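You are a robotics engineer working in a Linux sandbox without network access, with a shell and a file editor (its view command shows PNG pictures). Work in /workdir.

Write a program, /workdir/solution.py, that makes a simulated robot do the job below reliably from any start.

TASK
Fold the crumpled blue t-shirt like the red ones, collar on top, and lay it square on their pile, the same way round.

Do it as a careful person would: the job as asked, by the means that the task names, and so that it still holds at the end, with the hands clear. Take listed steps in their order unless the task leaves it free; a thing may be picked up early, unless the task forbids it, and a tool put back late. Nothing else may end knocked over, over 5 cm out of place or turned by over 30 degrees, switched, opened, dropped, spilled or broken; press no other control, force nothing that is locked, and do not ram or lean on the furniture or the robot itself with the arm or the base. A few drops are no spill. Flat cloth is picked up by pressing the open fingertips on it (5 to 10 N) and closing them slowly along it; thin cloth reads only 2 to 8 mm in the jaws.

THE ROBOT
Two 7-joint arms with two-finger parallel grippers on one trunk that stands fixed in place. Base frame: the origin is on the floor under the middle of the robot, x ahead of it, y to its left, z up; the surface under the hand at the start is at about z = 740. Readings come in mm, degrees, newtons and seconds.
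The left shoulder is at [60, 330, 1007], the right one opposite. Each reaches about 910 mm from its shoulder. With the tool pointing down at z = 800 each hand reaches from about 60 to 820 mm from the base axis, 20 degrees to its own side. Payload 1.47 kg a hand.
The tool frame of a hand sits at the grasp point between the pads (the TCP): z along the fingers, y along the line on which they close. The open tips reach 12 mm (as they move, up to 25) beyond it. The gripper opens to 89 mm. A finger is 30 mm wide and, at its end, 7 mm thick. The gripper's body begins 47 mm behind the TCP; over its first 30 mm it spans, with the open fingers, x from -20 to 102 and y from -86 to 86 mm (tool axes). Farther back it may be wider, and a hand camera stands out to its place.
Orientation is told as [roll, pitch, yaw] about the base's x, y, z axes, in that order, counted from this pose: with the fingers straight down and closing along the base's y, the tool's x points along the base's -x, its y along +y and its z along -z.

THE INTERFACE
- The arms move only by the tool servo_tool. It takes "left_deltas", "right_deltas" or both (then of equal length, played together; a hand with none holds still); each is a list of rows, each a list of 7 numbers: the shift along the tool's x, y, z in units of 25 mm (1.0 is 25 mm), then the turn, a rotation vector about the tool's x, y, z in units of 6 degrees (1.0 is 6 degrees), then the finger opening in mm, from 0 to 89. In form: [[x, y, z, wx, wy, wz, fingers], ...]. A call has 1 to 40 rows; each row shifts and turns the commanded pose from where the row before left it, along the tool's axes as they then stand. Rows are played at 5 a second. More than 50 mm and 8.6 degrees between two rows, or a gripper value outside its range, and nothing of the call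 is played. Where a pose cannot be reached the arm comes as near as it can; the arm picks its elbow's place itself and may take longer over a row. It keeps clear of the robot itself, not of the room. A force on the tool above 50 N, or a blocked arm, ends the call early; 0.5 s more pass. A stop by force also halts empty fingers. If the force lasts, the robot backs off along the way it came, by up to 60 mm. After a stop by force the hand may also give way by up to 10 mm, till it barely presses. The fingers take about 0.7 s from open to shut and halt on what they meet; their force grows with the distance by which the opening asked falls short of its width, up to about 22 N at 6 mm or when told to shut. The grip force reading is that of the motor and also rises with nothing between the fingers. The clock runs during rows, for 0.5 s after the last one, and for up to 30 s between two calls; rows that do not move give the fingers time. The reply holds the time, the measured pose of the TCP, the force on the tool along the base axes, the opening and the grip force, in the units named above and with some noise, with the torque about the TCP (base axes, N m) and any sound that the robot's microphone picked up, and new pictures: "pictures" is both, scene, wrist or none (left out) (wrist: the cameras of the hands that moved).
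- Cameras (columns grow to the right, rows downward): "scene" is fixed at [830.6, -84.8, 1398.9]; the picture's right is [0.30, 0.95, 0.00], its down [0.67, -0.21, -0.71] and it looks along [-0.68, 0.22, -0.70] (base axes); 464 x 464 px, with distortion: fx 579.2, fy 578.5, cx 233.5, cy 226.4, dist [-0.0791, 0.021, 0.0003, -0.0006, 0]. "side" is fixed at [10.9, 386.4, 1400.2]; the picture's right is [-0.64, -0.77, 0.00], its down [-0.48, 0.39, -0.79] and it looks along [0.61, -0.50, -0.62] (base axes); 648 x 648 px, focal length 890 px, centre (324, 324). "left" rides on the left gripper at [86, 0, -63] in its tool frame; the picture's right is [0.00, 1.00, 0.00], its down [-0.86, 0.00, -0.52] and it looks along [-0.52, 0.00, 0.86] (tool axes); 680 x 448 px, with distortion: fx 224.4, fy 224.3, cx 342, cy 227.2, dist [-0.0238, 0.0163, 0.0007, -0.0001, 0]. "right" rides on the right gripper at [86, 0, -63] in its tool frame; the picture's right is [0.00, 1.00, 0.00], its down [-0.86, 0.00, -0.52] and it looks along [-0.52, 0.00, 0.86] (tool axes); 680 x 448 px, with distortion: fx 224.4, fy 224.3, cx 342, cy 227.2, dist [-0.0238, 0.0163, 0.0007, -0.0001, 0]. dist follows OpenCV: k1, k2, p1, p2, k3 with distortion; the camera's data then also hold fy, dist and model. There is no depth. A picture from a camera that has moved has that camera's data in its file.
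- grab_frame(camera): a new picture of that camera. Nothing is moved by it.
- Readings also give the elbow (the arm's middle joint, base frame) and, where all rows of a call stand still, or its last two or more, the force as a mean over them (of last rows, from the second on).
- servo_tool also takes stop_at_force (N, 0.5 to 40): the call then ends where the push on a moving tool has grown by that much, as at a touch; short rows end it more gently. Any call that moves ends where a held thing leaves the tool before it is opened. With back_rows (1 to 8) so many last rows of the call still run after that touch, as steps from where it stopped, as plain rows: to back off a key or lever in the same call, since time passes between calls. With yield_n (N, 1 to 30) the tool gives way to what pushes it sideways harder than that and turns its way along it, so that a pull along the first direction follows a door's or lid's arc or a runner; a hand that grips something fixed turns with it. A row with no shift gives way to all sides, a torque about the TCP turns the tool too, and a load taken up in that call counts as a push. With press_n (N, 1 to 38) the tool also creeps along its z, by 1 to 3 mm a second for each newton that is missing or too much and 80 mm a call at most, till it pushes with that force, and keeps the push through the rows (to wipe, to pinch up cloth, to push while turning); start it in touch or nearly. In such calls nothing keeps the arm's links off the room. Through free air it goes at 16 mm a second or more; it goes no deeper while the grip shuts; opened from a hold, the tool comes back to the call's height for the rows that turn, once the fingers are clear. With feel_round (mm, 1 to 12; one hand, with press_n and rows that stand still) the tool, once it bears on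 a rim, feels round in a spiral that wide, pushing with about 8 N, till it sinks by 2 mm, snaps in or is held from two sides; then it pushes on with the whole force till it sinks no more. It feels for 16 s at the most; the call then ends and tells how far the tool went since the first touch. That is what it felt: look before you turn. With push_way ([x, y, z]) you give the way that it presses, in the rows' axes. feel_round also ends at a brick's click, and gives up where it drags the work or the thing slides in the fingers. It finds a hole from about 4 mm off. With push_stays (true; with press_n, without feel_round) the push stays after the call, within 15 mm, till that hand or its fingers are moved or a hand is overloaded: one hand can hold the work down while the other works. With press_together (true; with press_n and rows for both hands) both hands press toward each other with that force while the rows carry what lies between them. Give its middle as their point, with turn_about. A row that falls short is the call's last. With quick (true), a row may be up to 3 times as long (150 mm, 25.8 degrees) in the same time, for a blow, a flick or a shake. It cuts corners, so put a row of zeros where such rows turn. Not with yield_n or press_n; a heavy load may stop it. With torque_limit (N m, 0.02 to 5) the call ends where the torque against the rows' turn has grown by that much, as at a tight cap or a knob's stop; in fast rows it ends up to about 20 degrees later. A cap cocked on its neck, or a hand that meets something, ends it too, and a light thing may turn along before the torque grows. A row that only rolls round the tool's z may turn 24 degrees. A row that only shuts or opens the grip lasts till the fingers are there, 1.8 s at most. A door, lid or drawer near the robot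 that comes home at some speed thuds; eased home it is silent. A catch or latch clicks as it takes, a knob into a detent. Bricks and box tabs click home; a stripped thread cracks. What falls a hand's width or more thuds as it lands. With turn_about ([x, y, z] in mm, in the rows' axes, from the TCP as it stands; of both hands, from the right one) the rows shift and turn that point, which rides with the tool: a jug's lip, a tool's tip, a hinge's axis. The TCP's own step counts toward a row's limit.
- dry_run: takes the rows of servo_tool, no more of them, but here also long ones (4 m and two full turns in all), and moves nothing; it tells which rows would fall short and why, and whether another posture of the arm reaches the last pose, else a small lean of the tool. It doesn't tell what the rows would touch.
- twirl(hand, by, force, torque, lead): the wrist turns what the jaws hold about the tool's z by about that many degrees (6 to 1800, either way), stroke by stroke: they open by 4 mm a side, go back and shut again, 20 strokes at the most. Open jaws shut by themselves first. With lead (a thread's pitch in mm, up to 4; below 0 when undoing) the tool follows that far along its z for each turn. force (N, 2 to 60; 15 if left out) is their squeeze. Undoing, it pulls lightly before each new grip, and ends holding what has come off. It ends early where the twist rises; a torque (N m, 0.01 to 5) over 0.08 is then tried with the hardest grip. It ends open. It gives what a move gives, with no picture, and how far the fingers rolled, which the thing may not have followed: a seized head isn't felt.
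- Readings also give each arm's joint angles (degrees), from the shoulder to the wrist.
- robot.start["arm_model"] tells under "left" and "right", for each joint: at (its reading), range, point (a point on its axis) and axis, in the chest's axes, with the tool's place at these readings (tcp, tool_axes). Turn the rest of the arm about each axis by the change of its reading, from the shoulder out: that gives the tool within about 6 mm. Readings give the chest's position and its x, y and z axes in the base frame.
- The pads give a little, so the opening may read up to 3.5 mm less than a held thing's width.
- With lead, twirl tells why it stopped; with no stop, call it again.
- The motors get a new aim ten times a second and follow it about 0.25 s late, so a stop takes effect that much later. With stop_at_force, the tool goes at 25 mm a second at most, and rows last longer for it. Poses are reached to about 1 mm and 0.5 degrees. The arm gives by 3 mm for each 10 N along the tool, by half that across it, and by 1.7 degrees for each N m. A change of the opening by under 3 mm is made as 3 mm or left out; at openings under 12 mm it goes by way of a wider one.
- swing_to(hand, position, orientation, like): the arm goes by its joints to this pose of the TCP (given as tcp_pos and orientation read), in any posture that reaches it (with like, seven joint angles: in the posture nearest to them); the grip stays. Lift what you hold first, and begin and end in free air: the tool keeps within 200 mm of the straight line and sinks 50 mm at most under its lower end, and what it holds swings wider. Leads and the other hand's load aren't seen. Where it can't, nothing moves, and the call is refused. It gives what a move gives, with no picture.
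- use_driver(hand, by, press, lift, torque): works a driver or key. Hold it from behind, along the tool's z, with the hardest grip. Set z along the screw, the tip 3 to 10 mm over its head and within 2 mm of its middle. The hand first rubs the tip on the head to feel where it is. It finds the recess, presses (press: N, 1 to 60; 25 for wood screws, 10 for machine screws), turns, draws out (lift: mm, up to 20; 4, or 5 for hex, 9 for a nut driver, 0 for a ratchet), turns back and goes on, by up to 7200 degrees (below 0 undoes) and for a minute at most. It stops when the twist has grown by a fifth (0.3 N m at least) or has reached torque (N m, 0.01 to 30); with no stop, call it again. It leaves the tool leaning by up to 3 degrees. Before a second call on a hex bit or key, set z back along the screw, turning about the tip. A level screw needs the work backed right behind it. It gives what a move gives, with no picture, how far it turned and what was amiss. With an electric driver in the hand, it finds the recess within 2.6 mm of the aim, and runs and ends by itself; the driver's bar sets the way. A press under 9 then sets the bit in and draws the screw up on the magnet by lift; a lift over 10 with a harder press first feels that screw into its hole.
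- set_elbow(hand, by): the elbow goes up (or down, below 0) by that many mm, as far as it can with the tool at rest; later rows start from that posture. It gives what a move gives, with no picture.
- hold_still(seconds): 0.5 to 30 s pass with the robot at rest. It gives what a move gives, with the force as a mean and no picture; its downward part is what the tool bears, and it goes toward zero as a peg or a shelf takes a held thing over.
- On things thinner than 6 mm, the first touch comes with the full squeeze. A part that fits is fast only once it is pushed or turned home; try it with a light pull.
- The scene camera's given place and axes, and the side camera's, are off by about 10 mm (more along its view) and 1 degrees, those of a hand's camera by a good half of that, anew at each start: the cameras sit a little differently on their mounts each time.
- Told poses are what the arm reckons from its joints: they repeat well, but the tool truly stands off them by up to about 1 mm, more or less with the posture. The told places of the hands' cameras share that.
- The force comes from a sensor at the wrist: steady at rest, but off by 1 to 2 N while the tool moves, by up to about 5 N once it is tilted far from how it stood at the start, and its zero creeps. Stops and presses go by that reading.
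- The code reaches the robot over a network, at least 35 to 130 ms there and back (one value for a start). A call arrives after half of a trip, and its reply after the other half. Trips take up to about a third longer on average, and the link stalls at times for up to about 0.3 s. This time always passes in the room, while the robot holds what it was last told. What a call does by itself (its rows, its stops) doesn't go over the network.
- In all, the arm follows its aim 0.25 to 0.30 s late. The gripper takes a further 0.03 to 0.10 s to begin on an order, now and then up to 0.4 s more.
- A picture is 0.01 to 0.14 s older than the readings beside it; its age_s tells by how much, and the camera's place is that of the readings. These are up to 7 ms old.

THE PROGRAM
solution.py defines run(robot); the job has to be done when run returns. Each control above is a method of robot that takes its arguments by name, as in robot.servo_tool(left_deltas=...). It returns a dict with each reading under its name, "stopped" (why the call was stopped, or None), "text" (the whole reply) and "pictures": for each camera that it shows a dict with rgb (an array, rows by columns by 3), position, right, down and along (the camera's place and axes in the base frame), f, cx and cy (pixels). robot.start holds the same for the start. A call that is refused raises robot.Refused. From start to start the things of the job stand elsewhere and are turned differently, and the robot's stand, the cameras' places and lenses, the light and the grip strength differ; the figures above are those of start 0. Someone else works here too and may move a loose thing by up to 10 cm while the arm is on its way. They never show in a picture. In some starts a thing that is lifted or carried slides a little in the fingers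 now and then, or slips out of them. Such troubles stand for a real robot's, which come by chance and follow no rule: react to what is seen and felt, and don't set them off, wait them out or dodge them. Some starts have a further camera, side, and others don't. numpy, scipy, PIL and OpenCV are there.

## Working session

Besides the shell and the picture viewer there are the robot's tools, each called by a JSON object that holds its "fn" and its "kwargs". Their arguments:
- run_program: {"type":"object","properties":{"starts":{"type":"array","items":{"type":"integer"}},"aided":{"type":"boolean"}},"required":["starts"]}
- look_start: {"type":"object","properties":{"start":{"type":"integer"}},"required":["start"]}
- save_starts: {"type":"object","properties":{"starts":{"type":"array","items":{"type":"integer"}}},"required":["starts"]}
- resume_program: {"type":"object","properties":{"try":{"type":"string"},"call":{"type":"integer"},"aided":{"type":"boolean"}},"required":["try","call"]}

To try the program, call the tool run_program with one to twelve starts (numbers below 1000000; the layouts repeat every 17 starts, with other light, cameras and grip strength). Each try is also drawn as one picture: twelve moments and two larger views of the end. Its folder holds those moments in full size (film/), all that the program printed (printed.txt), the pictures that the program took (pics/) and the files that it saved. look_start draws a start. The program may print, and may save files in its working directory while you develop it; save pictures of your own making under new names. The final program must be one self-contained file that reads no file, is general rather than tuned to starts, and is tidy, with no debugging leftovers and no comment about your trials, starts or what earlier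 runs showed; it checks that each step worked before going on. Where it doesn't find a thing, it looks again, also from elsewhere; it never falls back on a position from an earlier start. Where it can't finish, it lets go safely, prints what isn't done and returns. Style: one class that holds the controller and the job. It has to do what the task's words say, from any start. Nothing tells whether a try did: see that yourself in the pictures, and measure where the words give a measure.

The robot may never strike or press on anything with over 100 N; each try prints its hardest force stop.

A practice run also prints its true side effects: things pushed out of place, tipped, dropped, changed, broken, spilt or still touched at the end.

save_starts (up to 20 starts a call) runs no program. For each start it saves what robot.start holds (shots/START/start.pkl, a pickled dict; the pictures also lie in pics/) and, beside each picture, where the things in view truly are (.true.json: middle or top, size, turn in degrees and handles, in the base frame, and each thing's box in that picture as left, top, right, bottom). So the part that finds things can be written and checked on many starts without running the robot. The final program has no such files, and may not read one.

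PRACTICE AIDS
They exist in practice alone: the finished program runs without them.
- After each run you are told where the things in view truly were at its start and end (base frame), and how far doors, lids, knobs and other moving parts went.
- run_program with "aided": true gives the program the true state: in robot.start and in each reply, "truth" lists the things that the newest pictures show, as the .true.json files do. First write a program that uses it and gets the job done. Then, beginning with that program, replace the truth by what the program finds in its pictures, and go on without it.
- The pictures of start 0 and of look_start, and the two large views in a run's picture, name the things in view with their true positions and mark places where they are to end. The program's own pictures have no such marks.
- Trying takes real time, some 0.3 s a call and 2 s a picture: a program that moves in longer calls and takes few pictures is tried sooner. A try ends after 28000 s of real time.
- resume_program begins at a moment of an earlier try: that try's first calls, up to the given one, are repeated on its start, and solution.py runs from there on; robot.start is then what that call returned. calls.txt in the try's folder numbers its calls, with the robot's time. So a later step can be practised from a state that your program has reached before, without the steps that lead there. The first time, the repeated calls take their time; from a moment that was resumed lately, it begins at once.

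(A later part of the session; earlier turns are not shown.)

```bash
cd /workdir && cat src/d_spread.py
```

```text
    # ------------------------------------------------------------------ spreading out

    def survey(self):
        """Set up the cameras, find the pile and choose the working place. Gives where the shirt is."""
        pictures = self.now['pictures']
        uncalibrated = [hand for hand in SIDE if not self.calibrate(hand, pictures[hand])]
        shirts = [self.shirt_in(pictures[hand], hand, 20) for hand in SIDE]
        shirts = [shirt for shirt in shirts if shirt is not None]
        start = min(shirts, key=lambda shirt: area(shirt.mask)).centre if shirts else np.array([520.0, 0.0])
        self.middle = start[1]
        picture, hand = self.find_pile([start + shift for shift in ((-60, -380), (-60, -700), (-60, 380), (-60, 0))])
        for each in uncalibrated:
            self.calibrate(each, self.robot.grab_frame(camera=each)['pictures'][each])
        x, y = self.pile.centre
        self.free_side = 1 if start[1] > y else -1
        self.table_edge = self.edge_in(picture, hand, y + 300 * self.free_side) or x - 130
        self.collar_x = max(self.table_edge + 30, 295)
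        self.choose_place()
        return start

    def find_pile(self, guesses):
        """Look down on the pile at the guessed places in turn. Gives the picture that shows it."""
        for attempt in range(len(guesses) + 1):
            point = guesses.pop(0)
            picture, hand = self.picture_of(point)
            pile = self.pile_in(picture, hand)
            if pile is not None and (attempt > 1 or np.linalg.norm(pile.centre - point) < 170):
                self.pile = pile
                return picture, hand
            if pile is not None:
                guesses.insert(0, pile.centre)
            elif not guesses:
                break
        raise RuntimeError('the pile of red shirts is not to be seen')

    def beside_pile(self, y, least, most):
        """The y nearest to the given one that lies between least and most from the pile's middle, on the free side."""
        return self.pile.centre[1] + self.free_side * np.clip(self.free_side * (y - self.pile.centre[1]), least, most)

    def choose_place(self):
        """Work next to the pile, as nearly between the arms as its place allows."""
        self.middle = self.beside_pile(0, 372, 510)

    def place(self, x=LENGTH / 2):
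        """The point of the working place that lies that far beyond the collar."""
        return np.array([self.collar_x + x, self.middle])

    def line(self):
        """Middle, bearing and length of the line from the right fingertips to the left ones."""
        left, right = self.aim['left'][:2], self.aim['right'][:2]
        return (left + right) / 2, 90 + wrap(angle_of(left - right) - 90), np.linalg.norm(left - right)

    def twists(self):
        """How each hand is turned from square with that line."""
        return {hand: self.aim[hand][3] + 90 - self.line()[1] for hand in SIDE}

    def abreast(self, stations, span, twists=None):
        """Waypoints for both hands, span apart, at stations of (middle, bearing of their line, height).

        With twists the hands turn along with their line; without them they face away from their shoulders.
        """
        ways = {hand: [] for hand in SIDE}
        for middle, bearing, height in stations:
            for hand, side in SIDE.items():
                point = middle + side * span / 2 * way(bearing)
                heading = bearing - 90 + twists[hand] if twists else angle_of(point - SHOULDER[hand][:2])
                ways[hand].append(self.reaching(hand, point, height, heading))
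        return ways

    def carry(self, ways, pace=STEADY, **options):
        """Move what is held. True if every hand got there and still holds it."""
        return self.go(ways, **pace, **options) and all(self.holds(hand) for hand in ways)

    def lift(self, middle, bearing, height, twists=None):
        """Lift the cloth in both hands to that place, a little slack between them."""
        start, turn, span = self.line()
        count = 2 + int(abs(bearing - turn) // 30)
        stations = [(start + (middle - start) * k / count, turn + (bearing - turn) * k / count,
                     120 + (height - 120) * k / count) for k in range(1, count + 1)]
        ways = self.abreast(stations, max(0.88 * span, min(span, 170)), twists)
        return self.carry({hand: [self.shifted(hand, np.r_[0.06 * (start - self.aim[hand][:2]), 90])] + ways[hand]
                           for hand in SIDE})

    def stretch(self, most):
        """Draw the hands apart till the cloth between them is just taut."""
        _, bearing, span = self.line()
        apart = np.r_[way(bearing), 0]
        for _ in range(3):
            before = (self.force('right') - self.force('left')) @ apart / 2
            if self.go({hand: [self.shifted(hand, side * (most - span) / 2 * apart)] for hand, side in SIDE.items()},
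                       step=5, turn=8, stop_at_force=1.8):
                break
            span = self.line()[2]
            if span > most - 10 or (self.force('right') - self.force('left')) @ apart / 2 - before > 0.7:
                break
            if not all(self.holds(hand) for hand in SIDE):
                break
        return all(self.holds(hand) for hand in SIDE)

    def trail(self, hand):
        """Lift what one hand holds and trail it over the working place."""
        other = OTHER[hand]
        self.go({other: [self.shifted(other, [0, 0, 0], 60)] * 2 + [self.clear_of_table(other, 260)]}, **STEADY)
        self.go({other: [self.parked(other)], hand: [self.clear_of_table(hand, 420)]}, **STEADY)
        self.go({hand: [self.reaching(hand, self.place(x), height, angle_of(self.place(x) - SHOULDER[hand][:2]))
                        for x, height in ((330, 450), (300, 380), (30, 25))]}, **STEADY)

    def put_down(self):
        """Lay down whatever hangs from a hand, and let go."""
        hanging = [hand for hand in SIDE if self.holds(hand) and self.aim[hand][2] > TABLE + 70]
        if hanging:
            self.trail(hanging[0])
        self.let_go()

    def fetch(self, shirt):
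        """Bring the shirt onto the working place by any part of it that one hand can get at."""
        points = GRID[::4, ::4][ndimage.binary_erosion(shirt.mask, iterations=12)[::4, ::4]]
        points = points[(np.abs(self.off_pile(points) - 25) > 60) & (points[:, 0] > self.table_edge + 30)]
        for point in points[np.argsort(-np.linalg.norm(points - shirt.centre, axis=1))]:
            hand = 'left' if point[1] > 0 else 'right'
            if np.linalg.norm(point - SHOULDER[hand][:2]) < 800:
                if self.grab(hand, point):
                    self.trail(hand)
                return self.let_go()
        raise RuntimeError('the shirt lies out of reach')

    def draw_in(self, twists=None):
        """Lay out what hangs from both hands, from the far end of the working place toward the robot. True if done."""
        path = ((455, 445), (455, 378), (385, 325), (110, 62), (62, 12))
        ways = self.abreast([(self.place(x), 90, height) for x, height in path], self.line()[2] - 8, twists)
        return self.carry(ways) and self.go({hand: self.stroke_off(hand, way(180), 40) for hand in SIDE}, **GENTLE)

    def draw_across(self):
        """Trail what hangs from both hands away from the pile. True if done.

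        Its trailing corners end one behind the other, so that either hand can take either one.
        """
        middle, _, span = self.line()
        span, side = span - 16, self.free_side
        x, y = max(self.table_edge + 85, 350) + span / 2, self.beside_pile(30 * side, 215, 570)
        stations = [((middle + [x, y - 60 * side]) / 2, 90 + 40 * side, 490)]
        stations += [(np.array([x, y + on * side]), 90 + turn * side, height)
                     for on, turn, height in ((-60, 80, 490), (40, 80, 420), (160, 78, 280), (280, 66, 140))]
        done = self.carry(self.abreast(stations, span))
        if done:
            self.let_go()
        return done

    def lay_by_tips(self, spots, across):
        """Hang the shirt from two of its tips and trail it out. Gives the way in which it trails, or None."""
        if not (self.pinch(spots) and self.lift(self.place(190), np.clip(self.line()[1], 70, 110), 480) and self.stretch(520)):
            return None
        if across and self.line()[2] < 356:
            return way(-90 * self.free_side) if self.draw_across() else None
        return way(0) if self.draw_in() else None

    def lay_by_edge(self, spots):
        """Hang the shirt from two spots of one edge and lay it with that edge toward the robot. True if done."""
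        if not self.pinch(spots):
            return False
        twists = self.twists()
        return self.lift(self.place(250), 90, 460, twists) and self.stretch(330) and self.draw_in(twists)

    def lay_by_hem(self, spots):
        """Hang the shirt from its hem's corners and draw it out flat, the hem away from the robot. True if done."""
        hanging, lying = ({hand: -turn * side for hand, side in SIDE.items()} for turn in (10, 45))
        if not (self.pinch(spots, 54) and self.lift(self.place(70), 90, 470, hanging) and self.stretch(330)):
            return False
        span = min(self.line()[2] - 6, 282)
        path = ((-130, 450), (-130, 365), (-70, 340), (290, 70))
        ways = self.abreast([(self.place(x), 90, height) for x, height in path], span, hanging)
        last = self.abreast([(self.place(LENGTH - 30), 90, 12)], span, lying)
        return self.carry({hand: ways[hand] + last[hand] for hand in SIDE}) and self.go(
            {hand: [self.shifted(hand, [out, out * side, up], 30) for out, up in ((0, 0), (3, 0), (22, 0), (34, 70))]
             for hand, side in SIDE.items()}, **GENTLE)

    def hem_spots(self, shirt, hem_way):
        """Spots at the corners that point that way, shared out so that the shirt will be laid face down; or None."""
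        spots = {}
        for hand, side in SIDE.items():
            out = unit(hem_way + side * (-1 if shirt.face_up else 1) * left_of(hem_way))
            spots[hand] = self.spot(self.extreme(shirt, out), out, depth=28)
        line = spots['left'].edge - spots['right'].edge
        bearing = 90 + wrap(angle_of(line) - 90)
        if not (170 < np.linalg.norm(line) < 370 and -20 < bearing < 200):
            return None
        for hand, side in SIDE.items():
            spots[hand].heading = bearing - 90 - 45 * side
        return spots

    @staticmethod
    def share_out(first, second):
        """Give each hand the spot that lies more to its side. Hands close together turn their cameras apart."""
        cost = [np.linalg.norm(a.edge - SHOULDER['left'][:2]) ** 2 + np.linalg.norm(b.edge - SHOULDER['right'][:2]) ** 2
                for a, b in ((first, second), (second, first))]
        spots = dict(zip(SIDE, (first, second) if cost[0] < cost[1] else (second, first)))
        for hand, spot in spots.items():
            away, ahead = spot.edge - spots[OTHER[hand]].edge, angle_of(spot.edge - SHOULDER[hand][:2])
            if np.linalg.norm(away) < 290:
                spot.heading = ahead + np.clip(wrap(angle_of(away) - ahead), -70, 70)
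        return spots

    def shoulder_spots(self, edges, along, apart):
        return self.share_out(*(self.spot(edges.at(edges.ends(u - 10, u + 10)[1].max(), u), along, depth=24, ease=4)
                                for u in (-apart / 2, apart / 2)))

    def flank_spots(self, edges, along):
        """Spots at the hem and the sleeve of the side that lies more fully open."""
        breadths = np.abs(edges.sides(0, 340))
        row = int((breadths[:, 30:200].min(1) + 0.3 * breadths[:, 200:].mean(1)).argmax())
        side = 2 * row - 1
        return self.share_out(*(self.spot(edges.at(v, side * breadths[row, v - 12:v + 13].max()), side * left_of(along), ease=3)
                                for v in (25, 320)))

    def tip_spots(self, shirt, far_apart):
        """Choices of spots at two tips of the shirt: its two ends, or neighbours about a hem's width apart."""
        hull = cv2.approxPolyDP(cv2.convexHull(shirt.rim.astype(np.float32)), 4 if far_apart else 22, True)[:, 0]
        if far_apart or len(hull) < 3:
            pairs = [max(((a, b) for a in hull for b in hull), key=lambda pair: np.linalg.norm(pair[0] - pair[1]))]
        else:
            pairs = sorted(zip(hull, np.roll(hull, 1, 0)), key=lambda pair: abs(np.linalg.norm(pair[0] - pair[1]) - 330))
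        for pair in pairs[:3]:
            outs = [unit(tip - shirt.centre) for tip in pair]
            near = [SimpleNamespace(rim=shirt.rim[np.linalg.norm(shirt.rim - tip, axis=1) < 40]) for tip in pair]
            if np.linalg.norm(pair[0] - pair[1]) > 170:
                yield self.share_out(*(self.spot(self.extreme(part, out), out, ease=2) for part, out in zip(near, outs)))

    def ways_to_lay(self, shirt, trailing, tries):
        """The ways to hang and lay the shirt next, best first, as (how, spots).

        Hanging frees the edge opposite to the hands. So a shirt that lies the right way
        but not flat is taken by its shoulders, its hem and its better side in turn.
        """
        fit = self.match_outline(shirt)
        if fit.overlap > 0.74:
            edges = self.profile(shirt, fit.hem, fit.along)
            hem = 'hem', self.hem_spots(shirt, -fit.along)
            shoulders = self.shoulder_spots(edges, fit.along, 250)
            if shirt.face_up or fit.along[0] > -0.8:
                yield from (hem, ('across', shoulders))
            else:
                choices = [('edge', shoulders), hem, ('edge', self.flank_spots(edges, fit.along))]
                yield from choices[tries % 3:] + choices[:tries % 3]
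        elif trailing is not None:
            yield 'hem', self.hem_spots(shirt, trailing)
        bundle = area(shirt.mask) < 60000
        for far_apart in (bundle, not bundle):
            for spots in self.tip_spots(shirt, far_apart):
                yield 'across' if bundle else 'along', spots

    def lies_ready(self, shirt, slack):
        """Whether the shirt lies flat, face down and square on the working place, to within slack."""
        fit = self.match_outline(shirt)
        if shirt.face_up or fit.overlap < 0.84 or fit.along[0] > -0.98 or abs(fit.hem[1] - self.middle) > 70:
            return False
        edges = self.profile(shirt, *self.fold_axis(shirt))
        shortfalls = [296 - np.diff(edges.sides(40, 200), axis=0).min(), 416 - edges.ends(-80, 80).max(),
                      np.abs(edges.ends(-115, 115)[0]).max() - 15, 175 - np.abs(edges.sides(250, 340)).max(1).min()]
        return max(shortfalls) < slack and self.off_pile(shirt.rim).min() > 28

    def spread(self, point):
        """Get the shirt flat and face down with its collar toward the robot. Gives it as it then lies."""
        trailing, tries, failures = None, 0, 0
        for _ in range(LAYS + 1):
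            shirt = self.look(point)
            if self.lies_ready(shirt, self.slack + 4 * tries):
                return shirt
            choices = (choice for choice in self.ways_to_lay(shirt, trailing, tries)
                       if choice[1] and all(self.grip_posture(hand, spot) for hand, spot in choice[1].items()))
            how, spots = next(choices, (None, None))
            point = self.place()
            if how is None or failures > 1 or area(shirt.mask & (self.off_pile(GRID) < 0)) > 3000:
                self.fetch(shirt)
                trailing, failures = None, 0
                continue
            nearly_ready = self.lies_ready(shirt, np.inf)
            if how == 'hem':
                done, laid = self.lay_by_hem(spots), None
            elif how == 'edge':
                done, laid = self.lay_by_edge(spots), way(0)
            else:
                laid = self.lay_by_tips(spots, how == 'across')
                done = laid is not None
            if done:
                trailing, tries, failures = laid, tries + nearly_ready, 0
                if how == 'across':
                    point = np.array([point[0], self.line()[0][1] + 100 * trailing[1]])
                continue
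            if any(self.aim[hand][6] == 0 and self.aim[hand][2] > TABLE + 40 for hand in SIDE):
                trailing = None
            else:
                point = shirt.centre
            self.put_down()
            failures += 1
        raise RuntimeError('the shirt could not be spread out')
```

```bash
cd /workdir && cat src/e_fold.py; cat src/dev.py; cat mk.sh; cat v1.py; cat ed.py
```

```text
    # ------------------------------------------------------------------ folding

    def arc(self, hand, start, end, shares, height, lean, dodge=(0, 0)):
        """Poses on the low arc along which a gripped edge is turned over, ending at that height."""
        top = 0.35 * np.linalg.norm(end - start)
        return [self.reaching(hand, start + share * (end - start), top * (4 * share * (1 - share)) ** 0.9 + height * share ** 0.5,
                              self.aim[hand][3], lean + share * np.array(dodge)) for share in shares]

    def stroke_off(self, hand, onward, length):
        """Poses with which the fingers open and stroke the gripped edge flat."""
        return [self.shifted(hand, np.r_[on * onward, up], 30)
                for on, up in ((8, 0), (14, 0), (length - 15, 1), (length, 10), (length, 70))]

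    @staticmethod
    def slip_off(pose):
        """Poses with which the leaning fingers open and draw back along themselves."""
        back = -tool_frame(pose)[1][:, 2]
        return [np.r_[pose[:3] + off * back + [0, 0, up], pose[3:6], 26] for off, up in ((2, 4), (6, 6), (35, 6), (60, 25))]

    def fold_axis(self, shirt):
        """Middle of the flat shirt's hem and the way from there to the middle of its collar."""
        fit = self.match_outline(shirt)
        edges = self.profile(shirt, fit.hem, fit.along)
        waist = edges.at(140, np.median(edges.sides(100, 180).mean(0)))
        top = np.interp(np.abs(np.arange(-120, 121)), *np.array(HALF_OUTLINE[:2:-1]).T[::-1])
        offset = min(range(-35, 36), key=lambda u: np.std(edges.ends(u - 120, u + 120)[1] - top))
        along = unit(edges.at(LENGTH, offset) - waist)
        return waist + along * np.median(self.profile(shirt, waist - 140 * along, along).ends(-90, 90)[0] - 140), along

    def side_spots(self, shirt, flat, hem, along, near, sleeve_first):
        """Spots on the parts of the near hand's side that still stick out, each with the end of its fold.

        The near hand takes the sleeve and the other one the hem; where that is too far, the near hand takes them in turn.
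        """
        far, side = OTHER[near], -SIDE[near]
        out = side * left_of(along)
        breadth, whole = (ndimage.maximum_filter1d(side * self.profile(each, hem, along).sides(0, 400)[int(side > 0)], 25)
                          for each in (shirt, flat))

        def spot_at(v, **posture):
            spot = self.spot(hem + v * along + breadth[v] * out, out, **posture)
            spot.end = hem + v * along + (self.pile.width + BEND + spot.depth - max(breadth[v], whole[v])) * out
            return spot

        spots = {}
        if breadth[270:335].max() > self.pile.width / 2 + 40:
            widest = ndimage.uniform_filter1d(breadth, 30)[270:335] - 0.15 * np.arange(65)
            spots[near] = spot_at(270 + int(widest.argmax()), tilt=16, ease=3)
        if breadth[20:100].max() > self.pile.width / 2 + 30:
            corners = (spot_at(v, swing=-30 * SIDE[far]) for v in range(22, 76, 6))
            corner = next((spot for spot in corners if self.grip_posture(far, spot)), None)
            if corner is not None:
                spots[far] = corner
            elif not (spots and sleeve_first):
                spots[near] = spot_at(ALONE, ease=3)
        return spots

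    def turn_in(self, spots, near, height):
        """Turn the spots over onto the shirt's back and slip the fingers out, one hand after the other."""
        if not self.pinch(spots):
            return
        first = OTHER[near] if OTHER[near] in spots else near
        ways = {}
        for hand, spot in spots.items():
            facing = way(self.aim[hand][3])
            lean = facing * (self.aim[hand][4:6] @ facing)
            dodge = -spot.out * max(0, ONWARD + lean @ spot.out) if hand == first else (-16, 26 * SIDE[hand])
            ways[hand] = self.arc(hand, spot.edge - spot.depth * spot.out, spot.end, (0.15, 0.5, 0.82, 1),
                                  height + 8 if hand != first else height if hand == near else 14, lean, dodge)
        if not (self.carry(ways, GENTLE) and self.go({first: self.slip_off(self.aim[first])}, **STEADY)) or len(spots) == 1:
            return
        aside = self.parked(first) + [0, 50 * SIDE[first], 0, 0, 0, 0, 0]
        self.go({first: [self.shifted(first, [0, 200 * SIDE[first], 110]), aside]}, **FAST)
        laid = self.reaching(near, spots[near].end, height, self.aim[near][3], -ONWARD * spots[near].out - (16, 0))
        if self.carry({near: [laid]}):
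            self.go({near: self.slip_off(laid)}, **GENTLE)

    def strip_frame(self, shirt, hem, along):
        """The frame set anew on the middle line and the end of the folded shirt."""
        edges = self.profile(shirt, hem, along)
        first = int(np.median(edges.ends(-55, 55)[0]))
        middles = edges.sides(first + 20, max(edges.ends(-80, 80)[1].max() - 45, first + 60)).mean(0)
        slope, offset = np.polyfit(first + 20 + np.arange(len(middles)), middles, 1)
        return edges.at(first, offset + slope * first), unit(along + slope * left_of(along))

    def fold_sides(self, flat):
        """Fold both sides over the back. Gives the shirt as it then lies and its frame; None if that went wrong."""
        shirt, (hem, along) = flat, self.fold_axis(flat)
        for near, height in zip(('right', 'left')[::self.free_side], (15, 22)):
            for turn in range(4):
                spots = self.side_spots(shirt, flat, hem, along, near, turn % 2 == ORDER)
                if not spots:
                    break
                self.turn_in(spots, near, height)
                self.put_down()
                shirt = self.look(hem + along * LENGTH / 2, 6)
                if self.lies_ready(shirt, self.slack):
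                    flat, (hem, along) = shirt, self.fold_axis(shirt)
        hem, along = self.strip_frame(shirt, hem, along)
        edges = self.profile(shirt, hem, along)
        widths = np.diff(edges.sides(30, 380), axis=0) - self.pile.width
        faults = [widths.max() - 36, -6 - widths.max(), -45 - widths.min(), abs(edges.ends(-80, 80)[1].max() - LENGTH) - 30]
        return (shirt, hem, along) if max(faults) < self.slack else None

    def fold_in_half(self, shirt, hem, along):
        """Draw the shirt within easy reach and bring its shoulders over to the hem, so that the collar lies on top.

        Gives the middle of the fold and the way from there to the collar; None if that went wrong.
        """
        for _ in range(3):
            edges = self.profile(shirt, hem, along)
            length = edges.ends(-80, 80)[1].max()
            corners = np.median(edges.sides(length - 70, length - 45), 1) + [INSET, -INSET]
            spots = {hand: self.spot(edges.at(edges.ends(u - 12, u + 12)[1].max(), u), along, depth=DEPTH,
                                     heading=90 * SIDE[hand], tilt=-4, ease=4) for hand, u in zip(SIDE, corners)}
            if np.diff(corners)[0] > 120 and self.pinch(spots, DEPTH + 17):
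                break
            self.let_go()
            shirt = self.look(hem + along * LENGTH / 2, 8)
            hem, along = self.strip_frame(shirt, hem, along)
        else:
            return None
        draw = max(0, hem[0] - 640)
        top = self.pile.length + 7
        overlap = 2 * top + 30 - length
        starts, ends, ways = {}, {}, {}
        for hand, spot in spots.items():
            grip = spot.edge - spot.depth * along
            starts[hand] = grip + draw * along
            ends[hand] = starts[hand] + (length - overlap - 8 - 2 * (grip - hem) @ along) * along
            lean = np.array([0, 8 * SIDE[hand]])
            ways[hand] = [self.reaching(hand, point, 16, self.aim[hand][3], lean) for point in (grip, starts[hand])]
            ways[hand] += self.arc(hand, starts[hand], ends[hand], (0.15, 0.4, 0.6), 17, lean)
        if not self.carry(ways, GENTLE, pictures='wrist'):
            return None
        expected = self.spot(hem + draw * along, -along)
        seen = [edge for edge in (self.find_edge(hand, expected, 50) for hand in SIDE) if edge is not None]
        shift = np.mean(seen, 0) - expected.edge if seen else 0
        if not self.carry({hand: self.arc(hand, starts[hand], ends[hand] + shift, (0.82, 1), 17, np.array([0, 8 * side]))
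                           for hand, side in SIDE.items()}, GENTLE):
            return None
        self.go({hand: self.stroke_off(hand, -along, 60) for hand in SIDE}, **GENTLE)
        return expected.edge + shift + (top - overlap) * along, -along

    def untidiness(self, shirt, middle, along):
        """How far the folded shirt's edges and print are from those of a shirt of the pile that lay at middle."""
        if not shirt.face_up:
            return np.inf
        half_length, half_width = self.pile.length / 2 + 4, self.pile.width / 2 + 2
        edges = self.profile(shirt, middle - half_length * along, along)
        sides = np.abs(edges.sides(28, 2 * half_length - 45))
        outline = np.abs((shirt.rim - middle) @ np.array([along, left_of(along)]).T).max(0)
        return max(*(outline - [half_length, half_width]), half_width - np.median(sides, 1).min(),
                   (sides.max(1) - np.median(sides, 1)).max(), half_width - sides.min() - 10,
                   edges.ends(-60, 60)[0].max(), 2 * half_length - edges.ends(-80, 80)[1].max(),
                   abs((shirt.mark - middle) @ left_of(along)))

    # ------------------------------------------------------------------ laying it on the pile

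    def push_pile(self, target, lean):
        """Slide the pile sideways over the table with both fingertips of the nearer hand, leaning back from it."""
        hand = 'left' if self.free_side < 0 else 'right'
        ahead = np.array([0, np.sign(target[1] - self.pile.centre[1])])
        behind = -(self.pile.width / 2 + 21) * ahead

        def at(point, height):
            return self.reaching(hand, point + behind, height, angle_of(-ahead), -lean * ahead, 89)

        self.unwind()
        start = self.pile.centre - 25 * ahead
        if self.go({hand: [self.clear_of_table(hand, 200), at(start, 200), at(start, 110)]}, **FAST):
            self.go({hand: [at(start, 10), at(start, -6)]}, step=20, turn=8, stop_at_force=8)
            if self.aim[hand][2] < TABLE + 10 and self.go({hand: [at(target, -6)]}, step=20, turn=8):
                self.pile.mark.centre = self.pile.mark.centre + target - self.pile.centre
                self.pile.centre = target
        self.go({hand: [self.shifted(hand, np.r_[-20 * ahead, up]) for up in (0, 130)]}, **STEADY)

    def carry_to_pile(self, shirt, fold, along):
        """Carry the folded shirt by its sides near the collar, which keeps the loose ends shut. True if it got there."""
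        for _ in range(3):
            edges = self.profile(shirt, fold, along)
            length = edges.ends(-80, 80)[1].max()
            hang = length - 78
            spots = {hand: self.spot(edges.at(hang, side * (side * edges.sides(hang - 12, hang + 12)).max()),
                                     side * left_of(along), depth=40, thick=15, heading=0, ease=4)
                     for hand, side in SIDE.items()}
            if self.pinch(spots, width=64):
                break
            self.let_go()
            shirt = self.look(shirt.centre, 14)
            fold, along = self.strip_frame(shirt, fold, along)
        else:
            return False
        grips = {hand: (spot.edge - spot.depth * spot.out - fold) @ left_of(along) + 4 * SIDE[hand]
                 for hand, spot in spots.items()}

        def ways(origin, turn, stations, tilt=8):
            return {hand: [self.reaching(hand, origin + v * way(turn) + grips[hand] * left_of(way(turn)), height, turn,
                                         30 * side * left_of(way(turn)) - tilt * way(turn))
                           for v, height in stations] for hand, side in SIDE.items()}

        def target():
            return self.pile.centre + (3 - length / 2) * way(self.pile.angle), self.pile.angle

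        if not (self.carry(ways(fold, angle_of(along), [(hang - 10, 60), (hang - 70, 170), (30, 270)]), GENTLE)
                and self.carry(ways(*target(), [(max(-65, 250 - target()[0][0]), 270)], 14), pictures='wrist')):
            return False
        for hand in SIDE:
            self.follow_pile(self.now['pictures'][hand], hand, 14)
        if not self.carry(ways(*target(), [(-8, hang + 55), (hang / 2, hang / 2 + 52), (hang, 58)]), GENTLE):
            return False
        aside = np.r_[left_of(way(self.pile.angle)), 0]
        return self.go({hand: [self.shifted(hand, side * out * aside + [0, 0, up], 24)
                               for out, up in ((2, 0), (4, 0), (35, 6), (55, 60))] for hand, side in SIDE.items()}, **GENTLE)

    def lies_on_pile(self, slack=0):
        """Whether the shirt lies neat and square on the pile, with hardly any red showing round it."""
        picture, hand = self.picture_of(self.pile.centre)
        shirt = self.shirt_in(picture, hand, 58)
        if shirt is None:
            return False
        bare = self.colours(picture, hand, GRID, 34).red & ~ndimage.maximum_filter(shirt.mask, 27)
        bare &= (self.off_pile(GRID) < 120) & (GRID[..., 0] > self.table_edge + 30)
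        return area(bare) < 800 and self.untidiness(shirt, self.pile.centre, way(self.pile.angle)) < 21 + slack

    def lay_on_pile(self, fold, along, last):
        """Lay the folded shirt on the pile if it is neat, or open it again. True if it then lies well there.

        A pile that is too far for both hands is slid nearer and then back to its place.
        """
        shirt = self.look(fold + along * self.pile.length / 2, 14)
        fold, along = self.strip_frame(shirt, fold, along)
        edges = self.profile(shirt, fold, along)
        middle = edges.at(edges.ends(-80, 80)[1].max() / 2, 0)
        if not last and self.untidiness(shirt, middle, along) > 15 + self.slack:
            self.lay_by_tips(self.shoulder_spots(edges, along, 150))
            return False
        guesses = [(0, 0), (0, 120), (0, -120), (-120, 0)]
        self.find_pile([self.pile.centre + shift for shift in guesses])
        home = self.pile.centre
        too_far = np.linalg.norm(home - SHOULDER['left' if self.free_side > 0 else 'right'][:2]) > 925
        if too_far:
            self.push_pile(np.array([max(home[0] - 45, self.table_edge + 125), middle[1] - 255 * self.free_side]), 0)
            self.find_pile([self.pile.centre + shift for shift in guesses])
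        done = self.carry_to_pile(shirt, fold, along)
        self.put_down()
        done = done and self.lies_on_pile()
        if too_far:
            self.push_pile(home, 18)
            if np.linalg.norm(self.pile.centre - home) > 30:
                raise RuntimeError('the pile could not be slid back to its place')
            done = done and self.lies_on_pile(20)
        return done

    def run(self):
        try:
            point = self.survey()
            for attempt in range(ATTEMPTS):
                self.slack = 2.5 * attempt
                strip = self.fold_sides(self.spread(point))
                folded = strip and self.fold_in_half(*strip)
                if folded and self.lay_on_pile(*folded, last=attempt == ATTEMPTS - 1):
                    return
                self.put_down()
                point = self.place()
            print('Not done: the shirt does not lie neatly folded on the pile')
        except (RuntimeError, self.robot.Refused) as reason:
            print('Not done:', reason)
            self.put_down()


BEND, ONWARD, ALONE, ORDER, INSET, DEPTH = 10, 35, 70, 1, 15, 38


def run(robot):
    ShirtFolder(robot).run()

# ---- development wrapper
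import os, time, pickle, traceback
np.set_printoptions(legacy='1.25', suppress=True, precision=1)
def log(*a):
    with open('log.txt','a') as f: print(*a,file=f)
I=lambda v:','.join('%.0f'%a for a in np.ravel(v))
def startno(): return int(os.getcwd().split('start')[-1].split('_')[0])
LIMIT=1e9
class Enough(Exception): pass
class Spy:
    film=True
    def __init__(s,r,n=0): s.r=r; s.start=r.start; s.Refused=r.Refused; s.n=n; s.t0=time.time(); s.last=s.moved=r.start
    def __getattr__(s,name):
        def f(**kw):
            if s.film and name=='servo_tool' and 'pictures' not in kw and not kw.get('quick') and (len(kw.get('left_deltas') or kw['right_deltas'])>3 and any(kw[k][-1][6]==0 for k in kw if 'deltas' in k)): kw['pictures']='both' if 'stop_at_force' in kw else 'wrist'
            if s.moved['clock']>LIMIT: raise Enough()
            L=getattr(s.r,name)(**kw); s.n+=1; s.last=L
            if s.film and name=='servo_tool':
                for k,p in (L.get('pictures') or {}).items():
                    cv2.imwrite('c%03d_%s.jpg'%(s.n,k[:2]),p['rgb'][:,:,::-1]); pickle.dump({a:b for a,b in p.items() if a!='rgb'},open('c%03d_%s.cam'%(s.n,k[:2]),'wb'))
            if name=='servo_tool':
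                log('%d t=%.1f re=%.0f n%d'%(s.n,L['clock'],time.time()-s.t0,len(kw.get('left_deltas') or kw['right_deltas'])),*['%s %s o%s F%s w%.1f|'%(h[0],I(L[h+'_tcp_pos']),I(L[h+'_orientation']),I(L[h+'_wrist_force']),L[h+'_gripper_width']) for h in SIDE if h+'_deltas' in kw],(L['stopped'] or '')[:40 if 'as was asked' in (L['stopped'] or '') else 400],*['!!'+l[:170] for l in L['text'].split(chr(10)) if 'short' in l or 'could not' in l or 'sound' in l or 'heard' in l])
            if name!='grab_frame': s.moved=L
            if name in('grab_frame','swing_to'): log('  J',name,s.n,I(s.moved['left_joint angles']),'|',I(s.moved['right_joint angles']))
            return L
        return f
def show(x):
    if isinstance(x,SimpleNamespace): return '('+' '.join(k+'='+show(v) for k,v in vars(x).items() if k not in('mask','rim','thick','swing','tilt','depth','heading','ease','mark'))+')'
    if isinstance(x,dict): return ' '.join(str(k)[:1]+':'+show(v) for k,v in x.items()) if 'rgb' not in x else 'pic'
    if isinstance(x,(tuple,list)): return '['+' '.join(show(v) for v in x)+']'
    if isinstance(x,np.ndarray): return ','.join('%.3g'%a for a in x.ravel()[:8])
    if isinstance(x,(float,np.floating)): return '%.3g'%x
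    return str(x)
def trace(name,args=False):
    g=getattr(ShirtFolder,name); static=isinstance(ShirtFolder.__dict__[name],staticmethod)
    def f(*a,**k):
        if args: log('>>',name,show(a[1:]) if name in('pinch','push_pile','trail') else show(a[2:]),show(k))
        r=g(*a,**k)
        if not args: log('  =',name,show(r))
        return r
    setattr(ShirtFolder,name,staticmethod(f) if static else f)
def snap(F,picture,hand,height,centre,tag=''):
    rgb=picture['rgb']; s=np.arange(300,-300,-1.0); P=np.stack(np.meshgrid(centre[0]+s,centre[1]+s,indexing='ij'),-1)
    px=project(remounted(picture,F.mount[hand]),np.concatenate([P,np.full((600,600,1),TABLE+height)],-1)).astype(np.float32)
    o=cv2.remap(rgb,px,None,cv2.INTER_CUBIC)[:,:,::-1].copy()
    for d in range(-3,4):
        x=round(centre[0]/100)*100+d*100; v=int(centre[0]+300-x); cv2.line(o,(0,v),(8,v),(0,0,255)); cv2.putText(o,'%d'%x,(9,v+4),0,0.45,(0,0,255))
        y=round(centre[1]/100)*100+d*100; u=int(centre[1]+300-y); cv2.line(o,(u,600),(u,592),(0,0,255)); cv2.putText(o,'%d'%y,(u-12,590),0,0.45,(0,0,255))
    cv2.putText(o,'%s c%d %s'%(os.path.basename(os.getcwd()),F.robot.n,tag),(50,20),0,0.6,(0,255,255),2)
    cv2.imwrite('look_%03d.png'%F.robot.n,o)
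_shirt_in=ShirtFolder.shirt_in
def shirt_in(F,picture,hand,height=4):
    r=_shirt_in(F,picture,hand,height)
    if r is not None and F.robot.n:
        snap(F,picture,hand,height,(r.rim.min(0)+r.rim.max(0))/2); log('  = shirt',F.robot.n,show(r),'area',area(r.mask))
        pickle.dump((dict(picture),hand,F.mount[hand],height),open('look_%03d.pkl'%F.robot.n,'wb'))
        for t in F.robot.last.get('truth') or []:
            if 'blue' in t['name']: log('   TRUTH',np.array(t['own_corners']+[t['neck']]).astype(int).tolist(),t['lies_open'],t['top_z'])
    return r
ShirtFolder.shirt_in=shirt_in
for n_ in('match_outline','pile_in','print_in','edge_in','find_edge','lies_ready','fold_axis','strip_frame','untidiness','lies_on_pile','fold_in_half'): trace(n_)
for n_ in('trail','fetch','pinch','lay_on_pile','lay_by_tips','lay_by_hem','push_pile','fold_sides'): trace(n_,True)
def resumed(robot,n):
    """a folder at a later moment: survey results and camera mounts come from the earlier try"""
    F=ShirtFolder(Spy(robot,n)); F.__dict__.update(pickle.load(open('/workdir/v/survey_%d.pkl'%startno(),'rb')))
    for h in SIDE:
        w=robot.start[h+'_gripper_width']; F.aim[h][6]=0 if w<15 else min(89,w)
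    return F
_survey=ShirtFolder.survey
def survey(F):
    r=_survey(F); d={k:v for k,v in vars(F).items() if k not in('robot','now','aim')}; log('survey',show({k[:1]:v for k,v in d.items()}))
    try: pickle.dump(d,open('survey.pkl','wb'))
    except Exception as e: log(e)
    return r
ShirtFolder.survey=survey
def truth_now(F,h,tag):
    L=F.robot.grab_frame(camera=h); cv2.imwrite('side_%s.png'%tag,L['pictures'][h]['rgb'][::-1,::-1,::-1])
    for t in L.get('truth') or []:
        if 'blue' in t['name']: log('   SIDE',tag,t['lies_open'],t['top_z'],t['corners'])
def side_view(F,tag):
    P=F.pile.centre+[0,215]
    F.go({'left':[F.reaching('left',P,200,90,(0,30),89),F.reaching('left',P,45,90,(0,30),89)]},**FAST) if False else None
    F.go({'right':[F.clear_of_table('right',220),F.reaching('right',F.pile.centre+[-40,-120],300,0,(0,0),89)],'left':[F.clear_of_table('left',220),F.reaching('left',P,150,90,(0,25),89),F.reaching('left',P,50,90,(0,25),89)]},**FAST)
    truth_now(F,'left',tag)
def after(F): pass
def run(robot):
    try:
        F=ShirtFolder(Spy(robot)); F.run(); after(F)
    except Enough: log('ENOUGH')
    except Exception: log(traceback.format_exc())
#!/bin/bash
cd /workdir; cat src/[a-e]_*.py > final.py; cat final.py src/dev.py $1 > solution.py
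LIMIT=400
S_=startno()
ALONE,ORDER={411:(70,1),428:(110,0),417:(110,1),434:(60,0)}.get(S_,(70,1))
if S_==409:
    _u=ShirtFolder.untidiness
    ShirtFolder.untidiness=lambda F,*a: _u(F,*a)+(100 if F.slack==0 else 0)
if S_==414:
    _f=ShirtFolder.fold_sides
    def fs(F,*a):
        r=_f(F,*a); return None if F.slack==0 else r
    ShirtFolder.fold_sides=fs
def after(F):
    log('END',F.robot.moved['clock'])
def sub(f,a,b,n=1):
    s=open(f).read(); assert s.count(a)>=1,(f,a); s=s.replace(a,b) if n==0 else s.replace(a,b,n); open(f,'w').write(s)
def cut(f,a,b,new):
    s=open(f).read(); i=s.index(a); j=s.index(b,i) if b else len(s); open(f,'w').write(s[:i]+new+s[j:])
A,B,C,D,E='src/a_head.py','src/b_ctrl.py','src/c_see.py','src/d_spread.py','src/e_fold.py'
```

```bash
cd /workdir && cat o.py; cat mock.py; cat t12.py; ls runs | tail -30; cat t9.py; cat t13.py; cat t7.py
```

```text
# o.py RUN start... : strip look, mid-fold wrist views, package look; same lateral frame
import sys,pickle,re,glob
exec(open('/workdir/final.py').read())
def ortho(pic,mount,h,cx,cy,hx=260,hy=150):
    P=np.stack(np.meshgrid(cx+np.arange(hx,-hx,-1.),cy+np.arange(hy,-hy,-1.),indexing='ij'),-1)
    px=project(remounted(pic,mount),np.concatenate([P,np.full(P.shape[:2]+(1,),TABLE+h)],-1)).astype(np.float32)
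    o=cv2.remap(pic['rgb'],px,None,cv2.INTER_CUBIC)[:,:,::-1]
    return np.clip(255*(o/255.)**0.7*1.1,0,255).astype(np.uint8)
def wrist(d,n,h):
    p=pickle.load(open(f'{d}/c{n:03d}_{h[:2]}.cam','rb')); p['rgb']=cv2.imread(f'{d}/c{n:03d}_{h[:2]}.jpg')[:,:,::-1].copy(); return p
if __name__=='__main__':
  rows=[]
  for s in sys.argv[2:]:
    d=f'runs/{sys.argv[1]}_start{s}'; L=open(d+'/log.txt').read().split('\n'); S=pickle.load(open(d+'/survey.pkl','rb'))
    j=[i for i,l in enumerate(L) if '= fold_in_half [' in l][0]; calls=[(i,int(l.split()[0]),l) for i,l in enumerate(L[:j]) if re.match(r'\d+ t=',l)]
    mid=calls[-3][1]; looks=sorted(int(f[-7:-4]) for f in glob.glob(d+'/look_*.pkl')); a=max(k for k in looks if k<mid); b=min(k for k in looks if k>mid)
    xy=lambda l:[np.array(m.split(','),float) for m in re.findall(r'[lr] (-?\d+,-?\d+,\d+) o',l)]
    g=xy(calls[-4][2]); e=xy(calls[-2][2]); cy=(g[0][1]+g[1][1])/2; cx=g[0][0]+170
    ims=[]
    for k,h in((a,6),(b,14)):
        pic,hand,m,_=pickle.load(open(f'{d}/look_{k:03d}.pkl','rb')); ims.append(ortho(pic,m,h,cx,cy))
    l,r=(ortho(wrist(d,mid,h),S['mount'][h],6,cx,cy) for h in SIDE); ims.insert(1,np.hstack([l[:,:150],r[:,150:]]))
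    for im,pp in zip(ims,(g,[],e)):
        for u in(-90,0,90): im[::4,150+u]=(0,0,255)
        for p in pp: cv2.circle(im,(int(150-p[1]+cy),int(260-p[0]+cx)),4,(0,255,255),-1)
    cv2.putText(ims[0],s,(4,16),0,0.6,(0,0,255),2); rows.append(np.hstack(ims))
  while len(rows)%2: rows.append(rows[0]*0)
  m=np.vstack([np.hstack(rows[i:i+2]) for i in range(0,len(rows),2)]); cv2.imwrite('v/m.png',cv2.resize(m,None,fx=.87,fy=.87,interpolation=cv2.INTER_AREA))
import sys,pickle,os,shutil,types
shutil.rmtree('/tmp/mock_start0',ignore_errors=True); os.makedirs('/tmp/mock_start0'); os.chdir('/tmp/mock_start0')
exec(open('/workdir/solution.py').read())
sys.path.insert(0,'/workdir'); import lib
PILES=[(425,-295),(525,-344),(375,-345),(525,-725),(425,-395),(425,-245),(425,-345),(475,-394),(475,-245),(525,-145),(425,-295),(575,-394),(475,-394),(425,-245),(525,-444),(375,-295),(375,-395)]
HEAP=[(519,114),(622,49),(490,-12),(608,-337),(516,24),(405,157),(509,73),(545,34),(571,84),(572,182),(544,131),(597,-15),(579,14),(513,89),(604,-123),(468,123),(457,-44)]
def body(s,h):
    p,R=s.p[h],s.R[h]; z=R[:,2]; w=p-247*z; d=SHOULDER[h]-w; j=w+76*unit(d-(d@z)*z); L=min(np.linalg.norm(j-SHOULDER[h]),648); e=unit(j-SHOULDER[h])
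    a=(298**2-351**2+L*L)/(2*L); el=SHOULDER[h]+a*e+np.sqrt(max(298**2-a*a,0))*unit([0,0,1]-e[2]*e)
    seg=lambda a,b,r,n=12:np.c_[np.linspace(a,b,n),np.full(n,r)]
    g=20+s.g[h]/2
    return np.vstack([seg(p-100*z,w,45),seg(w,j,48,4),seg(j,el,48,20),seg(el,SHOULDER[h],60),seg(p+R@[0,-g,-62],p+R@[0,g,-62],22,6),seg(p+R@[0,0,-66],p+R@[85,0,-66],24,6),seg(p,p-60*z,15,3)])
def clear(s):
    a,b=body(s,'left'),body(s,'right'); D=np.linalg.norm(a[:,None,:3]-b[None,:,:3],axis=-1)-a[:,None,3]-b[None,:,3]
    N=['hand']*12+['off']*4+['fore']*20+['upper']*12+['body']*6+['cam']*6+['fing']*3; i,j=np.unravel_index(D.argmin(),D.shape)
    if os.environ.get('V') and D.min()<float(os.environ['V']): print(s.stage,'%.1f'%s.t,round(D.min()),N[i],N[j],*['%s %s lean %s'%(h[0],I(s.p[h]),I(np.degrees(np.arcsin(-s.R[h][:2,2])))) for h in SIDE])
    return D.min()
class Mock:
    class Refused(Exception): pass
    def __init__(s,k):
        st=pickle.load(open(f'/workdir/shots/{k}/start.pkl','rb')); s.pile=np.array(PILES[k],float); s.t=0; s.start=st
        s.p={h:np.array(st[h+'_tcp_pos']) for h in SIDE}; s.R={h:lib.rpy(*st[h+'_orientation']) for h in SIDE}; s.g={h:89 for h in SIDE}
        s.psi={h:180*np.sign(SIDE[h]*st[h+'_joint angles'][6]) for h in SIDE}
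        s.shape=np.array(HEAP[k])+np.array([(-45,125),(60,70),(112,-87),(-50,-85),(-110,0)]); s.lemon=None; s.notes=set(); s.cl={}; s.stage=''
    def pic(s,h):
        R=s.R[h]; p=dict(position=s.p[h]+R@CAMERA,right=R@[0,1,0],down=R@[-.857,0,-.515],along=R@[-.515,0,.857],f=224.,cx=340.,cy=224.)
        im=np.full((448,680,3),(190,110,60),np.uint8)
        def poly(P,z,c):
            P=np.array(P,float); Q=np.concatenate([np.linspace(a,b,60) for a,b in zip(P,np.roll(P,-1,0))]); d=np.c_[Q,np.full(len(Q),z)]-p['position']
            zz=np.maximum(d@p['along'],20); uv=np.c_[d@p['right']/zz*224+340,d@p['down']/zz*224+224]
            cv2.fillPoly(im,[np.round(uv*8).astype(np.int32)],c,shift=3)
        xe=s.pile[0]-200; poly([(xe,-1200),(xe,1200),(xe+800,1200),(xe+800,-1200)],740,(170,170,160))
        poly(s.pile+[(-107,-93),(-107,93),(107,93),(107,-93)],774,(150,50,30)); el=np.array([way(a)*[27,40] for a in range(0,360,20)])
        poly(s.pile+[-58,0]+el,781,(220,180,20)); poly(s.shape,744+s.__dict__.get('z',0),(30,80,140))
        if s.lemon is not None: poly(s.lemon+el,744+s.z,(220,180,20))
        p['rgb']=im; return p
    def reply(s,cams=(),stopped=None):
        L=dict(clock=s.t,stopped=stopped,text='',pictures={h:s.pic(h) for h in cams})
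        for h in SIDE:
            low=s.p[h][2]+24.5*s.R[h][2,2]<760
            L.update({h+'_tcp_pos':s.p[h].tolist(),h+'_orientation':lib.torpy(s.R[h]).tolist(),h+'_wrist_force':[0,-SIDE[h]*2*bool(stopped),6*low],h+'_gripper_width':max(s.g[h],4),h+'_joint angles':[0.]*6+[SIDE[h]*(s.psi[h]-angle_of(s.p[h]-SHOULDER[h]))]})
        return L
    def grab_frame(s,camera): return dict(pictures=s.reply([camera])['pictures'])
    def servo_tool(s,pictures=None,quick=False,stop_at_force=None,press_n=None,**kw):
        hs=[h for h in SIDE if h+'_deltas' in kw]; n=len(kw[hs[0]+'_deltas']); assert all(len(kw[h+'_deltas'])==n for h in hs) and n<=40
        stopped=None
        for i in range(n):
            for h in hs:
                r=np.array(kw[h+'_deltas'][i]); m=3 if quick else 1
                assert np.linalg.norm(r[:3])*25<=50*m and np.linalg.norm(r[3:6])*6<=8.6*m and 0<=r[6]<=89,(r,quick)
                a=angle_of(s.R[h][:,0]); s.p[h]=s.p[h]+s.R[h]@r[:3]*25; s.R[h]=s.R[h]@Rotation.from_rotvec(r[3:6]*6,degrees=True).as_matrix(); s.g[h]=r[6]; s.psi[h]+=wrap(angle_of(s.R[h][:,0])-a)
                d=lib.wristd(h,s.p[h],s.R[h]); tw=s.psi[h]-angle_of(s.p[h]-SHOULDER[h])
                if d>646: s.notes.add(f'{s.stage}:{h} far{int(d//10*10)}')
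                if abs(tw)>140 and s.t>4: s.notes.add(f'{s.stage}:{h} twist{int(tw//10*10)}')
                if s.R[h][2,2]>-.64: s.notes.add(f'{s.stage}:{h} lean>50')
            s.t+=.2
            c=clear(s); s.cl[s.stage]=min(s.cl.get(s.stage,999),round(c))
            if stop_at_force and len(hs)>1 and np.linalg.norm(s.p['left']-s.p['right'])>275: stopped='force'; break
        s.t+=.6; return s.reply(hs if pictures else (),stopped)
def hook(name,fn):
    g=getattr(ShirtFolder,name)
    def f(F,*a,**k):
        M.stage=name; r=g(F,*a,**k); fn(F); M.stage='after '+name; return r
    setattr(ShirtFolder,name,f)
def place(F,P): return np.array([F.collar_x+432,F.middle])+np.array(P,float)*[-1,1]
def h1(F):
    c=F.line()[0]; M.shape=np.array([c[0],c[1]-215])+np.array([(-130,-30),(175,25),(150,260),(-150,230)])
def h2(F): M.shape=place(F,OUTLINE)
_to=ShirtFolder.turn_in
def to(F,spots,near,height):
    M.stage='turn_in'; _to(F,spots,near,height); M.stage='after turn_in'
    H=M.__dict__.setdefault('H',{h:[157,1] for h in SIDE})
    for sp in spots.values():
        if (F.collar_x+432-sp.edge[0])<200: H[near][0]=88
        else: H[near][1]=0
    def half(h,sg): return [(v,sg*u) for v,u in [(0,H[h][0]),(230,H[h][0])]+([(252,157),(252,195),(330,228),(392,145)] if H[h][1] else [(252,90),(412,92)])+[(432,49)]]
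    M.shape=place(F,half('left',1)+[(424,0)]+half('right',-1)[::-1])
ShirtFolder.turn_in=to
_pp=ShirtFolder.push_pile
def pp(F,target,lean):
    M.stage='push'; _pp(F,target,lean); M.stage='after push'
    if lean: M.shape=M.shape+target-M.pile; M.lemon=M.lemon+target-M.pile
    M.pile=np.array(target)
ShirtFolder.push_pile=pp
def h4(F): M.shape=place(F,[(180,-90),(180,90),(-20,90),(-40,49),(-32,0),(-40,-49),(-20,-90)]); M.lemon=place(F,[125,0]); M.z=10; d=[F.collar_x+432-640,0]; M.shape-=d; M.lemon-=d
def h5(F): d=M.pile-(M.shape.min(0)+M.shape.max(0))/2; M.shape=M.shape+d; M.lemon=M.lemon+d; M.z=52
for n,f in(('lay_by_tips',h1),('lay_by_hem',h2),('fold_sides',lambda F:0),('fold_in_half',h4),('carry_to_pile',h5)): hook(n,f)
ShirtFolder.calibrate=lambda *a:True
for k in map(int,sys.argv[1:]):
    M=Mock(k); open('log.txt','w'); run(M); print(open('log.txt').read().partition('Traceback')[2],end=''); print(k,round(M.t),sorted(M.notes),{k:v for k,v in M.cl.items() if v<70})
from t7 import *
ims=[]
for f in sys.argv[1:]:
    F,s,pic,hand=load(f); F.slack=0; im=cv2.imread(f[:-3]+'png'); c=(s.rim.min(0)+s.rim.max(0))/2
    P=lambda p:(int(300-(p[1]-c[1])),int(300-(p[0]-c[0])))
    fit=F.match_outline(s); cv2.polylines(im,[np.array([P(fit.hem+v*fit.along+u*left_of(fit.along)) for v,u in OUTLINE])],True,(0,255,0),1)
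    for how,sp in F.ways_to_lay(s,None,True):
        if sp and all(F.grip_posture(a,b) for a,b in sp.items()):
            for h,x in sp.items(): cv2.line(im,P(x.edge-x.depth*x.out),P(x.edge+22*x.out),(0,0,255) if h=='left' else (0,255,255),4)
            cv2.putText(im,'%s %.2f'%(how,fit.overlap),(250,560),0,1,(0,0,255),2); break
    ims.append(cv2.resize(im,(390,390),interpolation=cv2.INTER_AREA))
while len(ims)%4: ims.append(ims[0]*0)
cv2.imwrite('v/m.png',np.vstack([np.hstack(ims[i:i+4]) for i in range(0,len(ims),4)]))
015_start295
015_start313
015_start338
015_start354
015_start373
015_start384
016_start204
016_start222
016_start240
016_start249
016_start259
016_start277
016_start295
016_start313
016_start338
016_start354
016_start373
016_start384
017_start409
017_start410
017_start411
017_start413
017_start414
017_start415
017_start416
017_start417
017_start419
017_start422
017_start428
017_start434
# t9.py RUN [starts] : package before the carry and on the pile
import sys,glob,re
from t7 import *
PILES=[(425,-295),(525,-344),(375,-345),(525,-700),(425,-395),(425,-245),(425,-345),(475,-394),(475,-245),(525,-145),(425,-295),(575,-394),(475,-394),(425,-245),(525,-444),(375,-295),(375,-395)]
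np.set_printoptions(precision=0,suppress=True,linewidth=200)
for d in sorted(glob.glob(f'runs/{sys.argv[1]}_start*'),key=lambda d:int(d.split('start')[1])):
    k=int(d.split('start')[1])
    if len(sys.argv)>2 and str(k) not in sys.argv[2:]: continue
    fs=sorted(glob.glob(d+'/look_*.pkl')); F,s,pic,hand=load(fs[-1]); P=np.array(PILES[k%17],float)
    if np.linalg.norm(s.centre-P)>120: continue
    al=way(1); s=F.shirt_in(pic,hand,58); e=F.profile(s,P-114.5*al,al); S=e.sides(-40,260); E=e.ends(-130,130)
    c,sz,a=cv2.minAreaRect(GRID[s.mask].astype(np.float32))
    s0=load(fs[-2])[0].shirt_in(*load(fs[-2])[2:],20); c0,sz0,_=cv2.minAreaRect(GRID[s0.mask].astype(np.float32))
    print(k,'table',np.sort(sz0),'pile',np.sort(sz),'a%.0f fill %.2f'%(wrap(a-1,90),area(s.mask)/np.prod(sz)),'mid',c-P,'| out R',-S[0,[60,120,180,230]]-94.5,'L',S[1,[60,120,180,230]]-94.5,'near',-E[0,[70,130,190]],'far',E[1,[60,85,130,175,200]]-229,'| seen',F.pile.centre-P,'%.1f'%F.pile.angle)
# widths of strips along their length
from t7 import *
import re
np.set_printoptions(precision=0,suppress=True,linewidth=200)
for d in sorted(glob.glob(f'runs/{sys.argv[1]}_start*')):
    L=open(d+'/log.txt').read()
    for m in re.finditer(r'= shirt (\d+) [^\n]*\n(?:(?!= shirt)[^\n]*\n){0,5}?  = strip_frame \[(\S+) (\S+)\]',L):
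        hem,al=np.array(eval(m.group(2)),float),unit(eval(m.group(3)))
        if al[0]>0: continue
        F,s,pic,hand=load(f'{d}/look_{int(m.group(1)):03d}.pkl'); e=F.profile(s,hem,al); S=e.sides(0,430)[:,[15,50,100,150,200,250,300,350,385]]
        print(d[-3:],m.group(1),'W',S[1]-S[0],'mid',S.mean(0),'L',e.ends(-80,80)[1].max(),'pile %.0f %.0f'%(F.pile.length,F.pile.width))
import sys,glob,pickle,os
exec(open('/workdir/final.py').read())
def load(f):
    pic,hand,mount,h=pickle.load(open(f,'rb')); F=ShirtFolder.__new__(ShirtFolder); F.mount={hand:mount}
    sv=os.path.dirname(f)+'/survey.pkl'
    if os.path.exists(sv): F.__dict__.update(pickle.load(open(sv,'rb')))
    return F,F.shirt_in(pic,hand,h),pic,hand
if __name__=='__main__':
  np.set_printoptions(precision=0,suppress=True,linewidth=200)
  for f in sorted(sum((glob.glob(a) for a in sys.argv[1:]),[])):
    F,s,pic,hand=load(f); fit=F.match_outline(s)
    if fit.overlap<0.78 or area(s.mask)<115000: continue
    hem,al=F.fold_axis(s,fit); e=F.profile(s,hem,al); S=e.sides(0,430)
    print(f[5:-4],'%.3f'%fit.overlap,'ang %.1f'%wrap(angle_of(al)-180),'hem',hem,'L',np.nanmax(e.ends(-80,80)[1]),'lo',S[0,[15,30,60,120,200]],np.nanmin(S[0]),'hi',S[1,[15,30,60,120,200]],np.nanmax(S[1]),'hemv',e.ends(-135,135)[0,[0,60,135,210,270]])
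```

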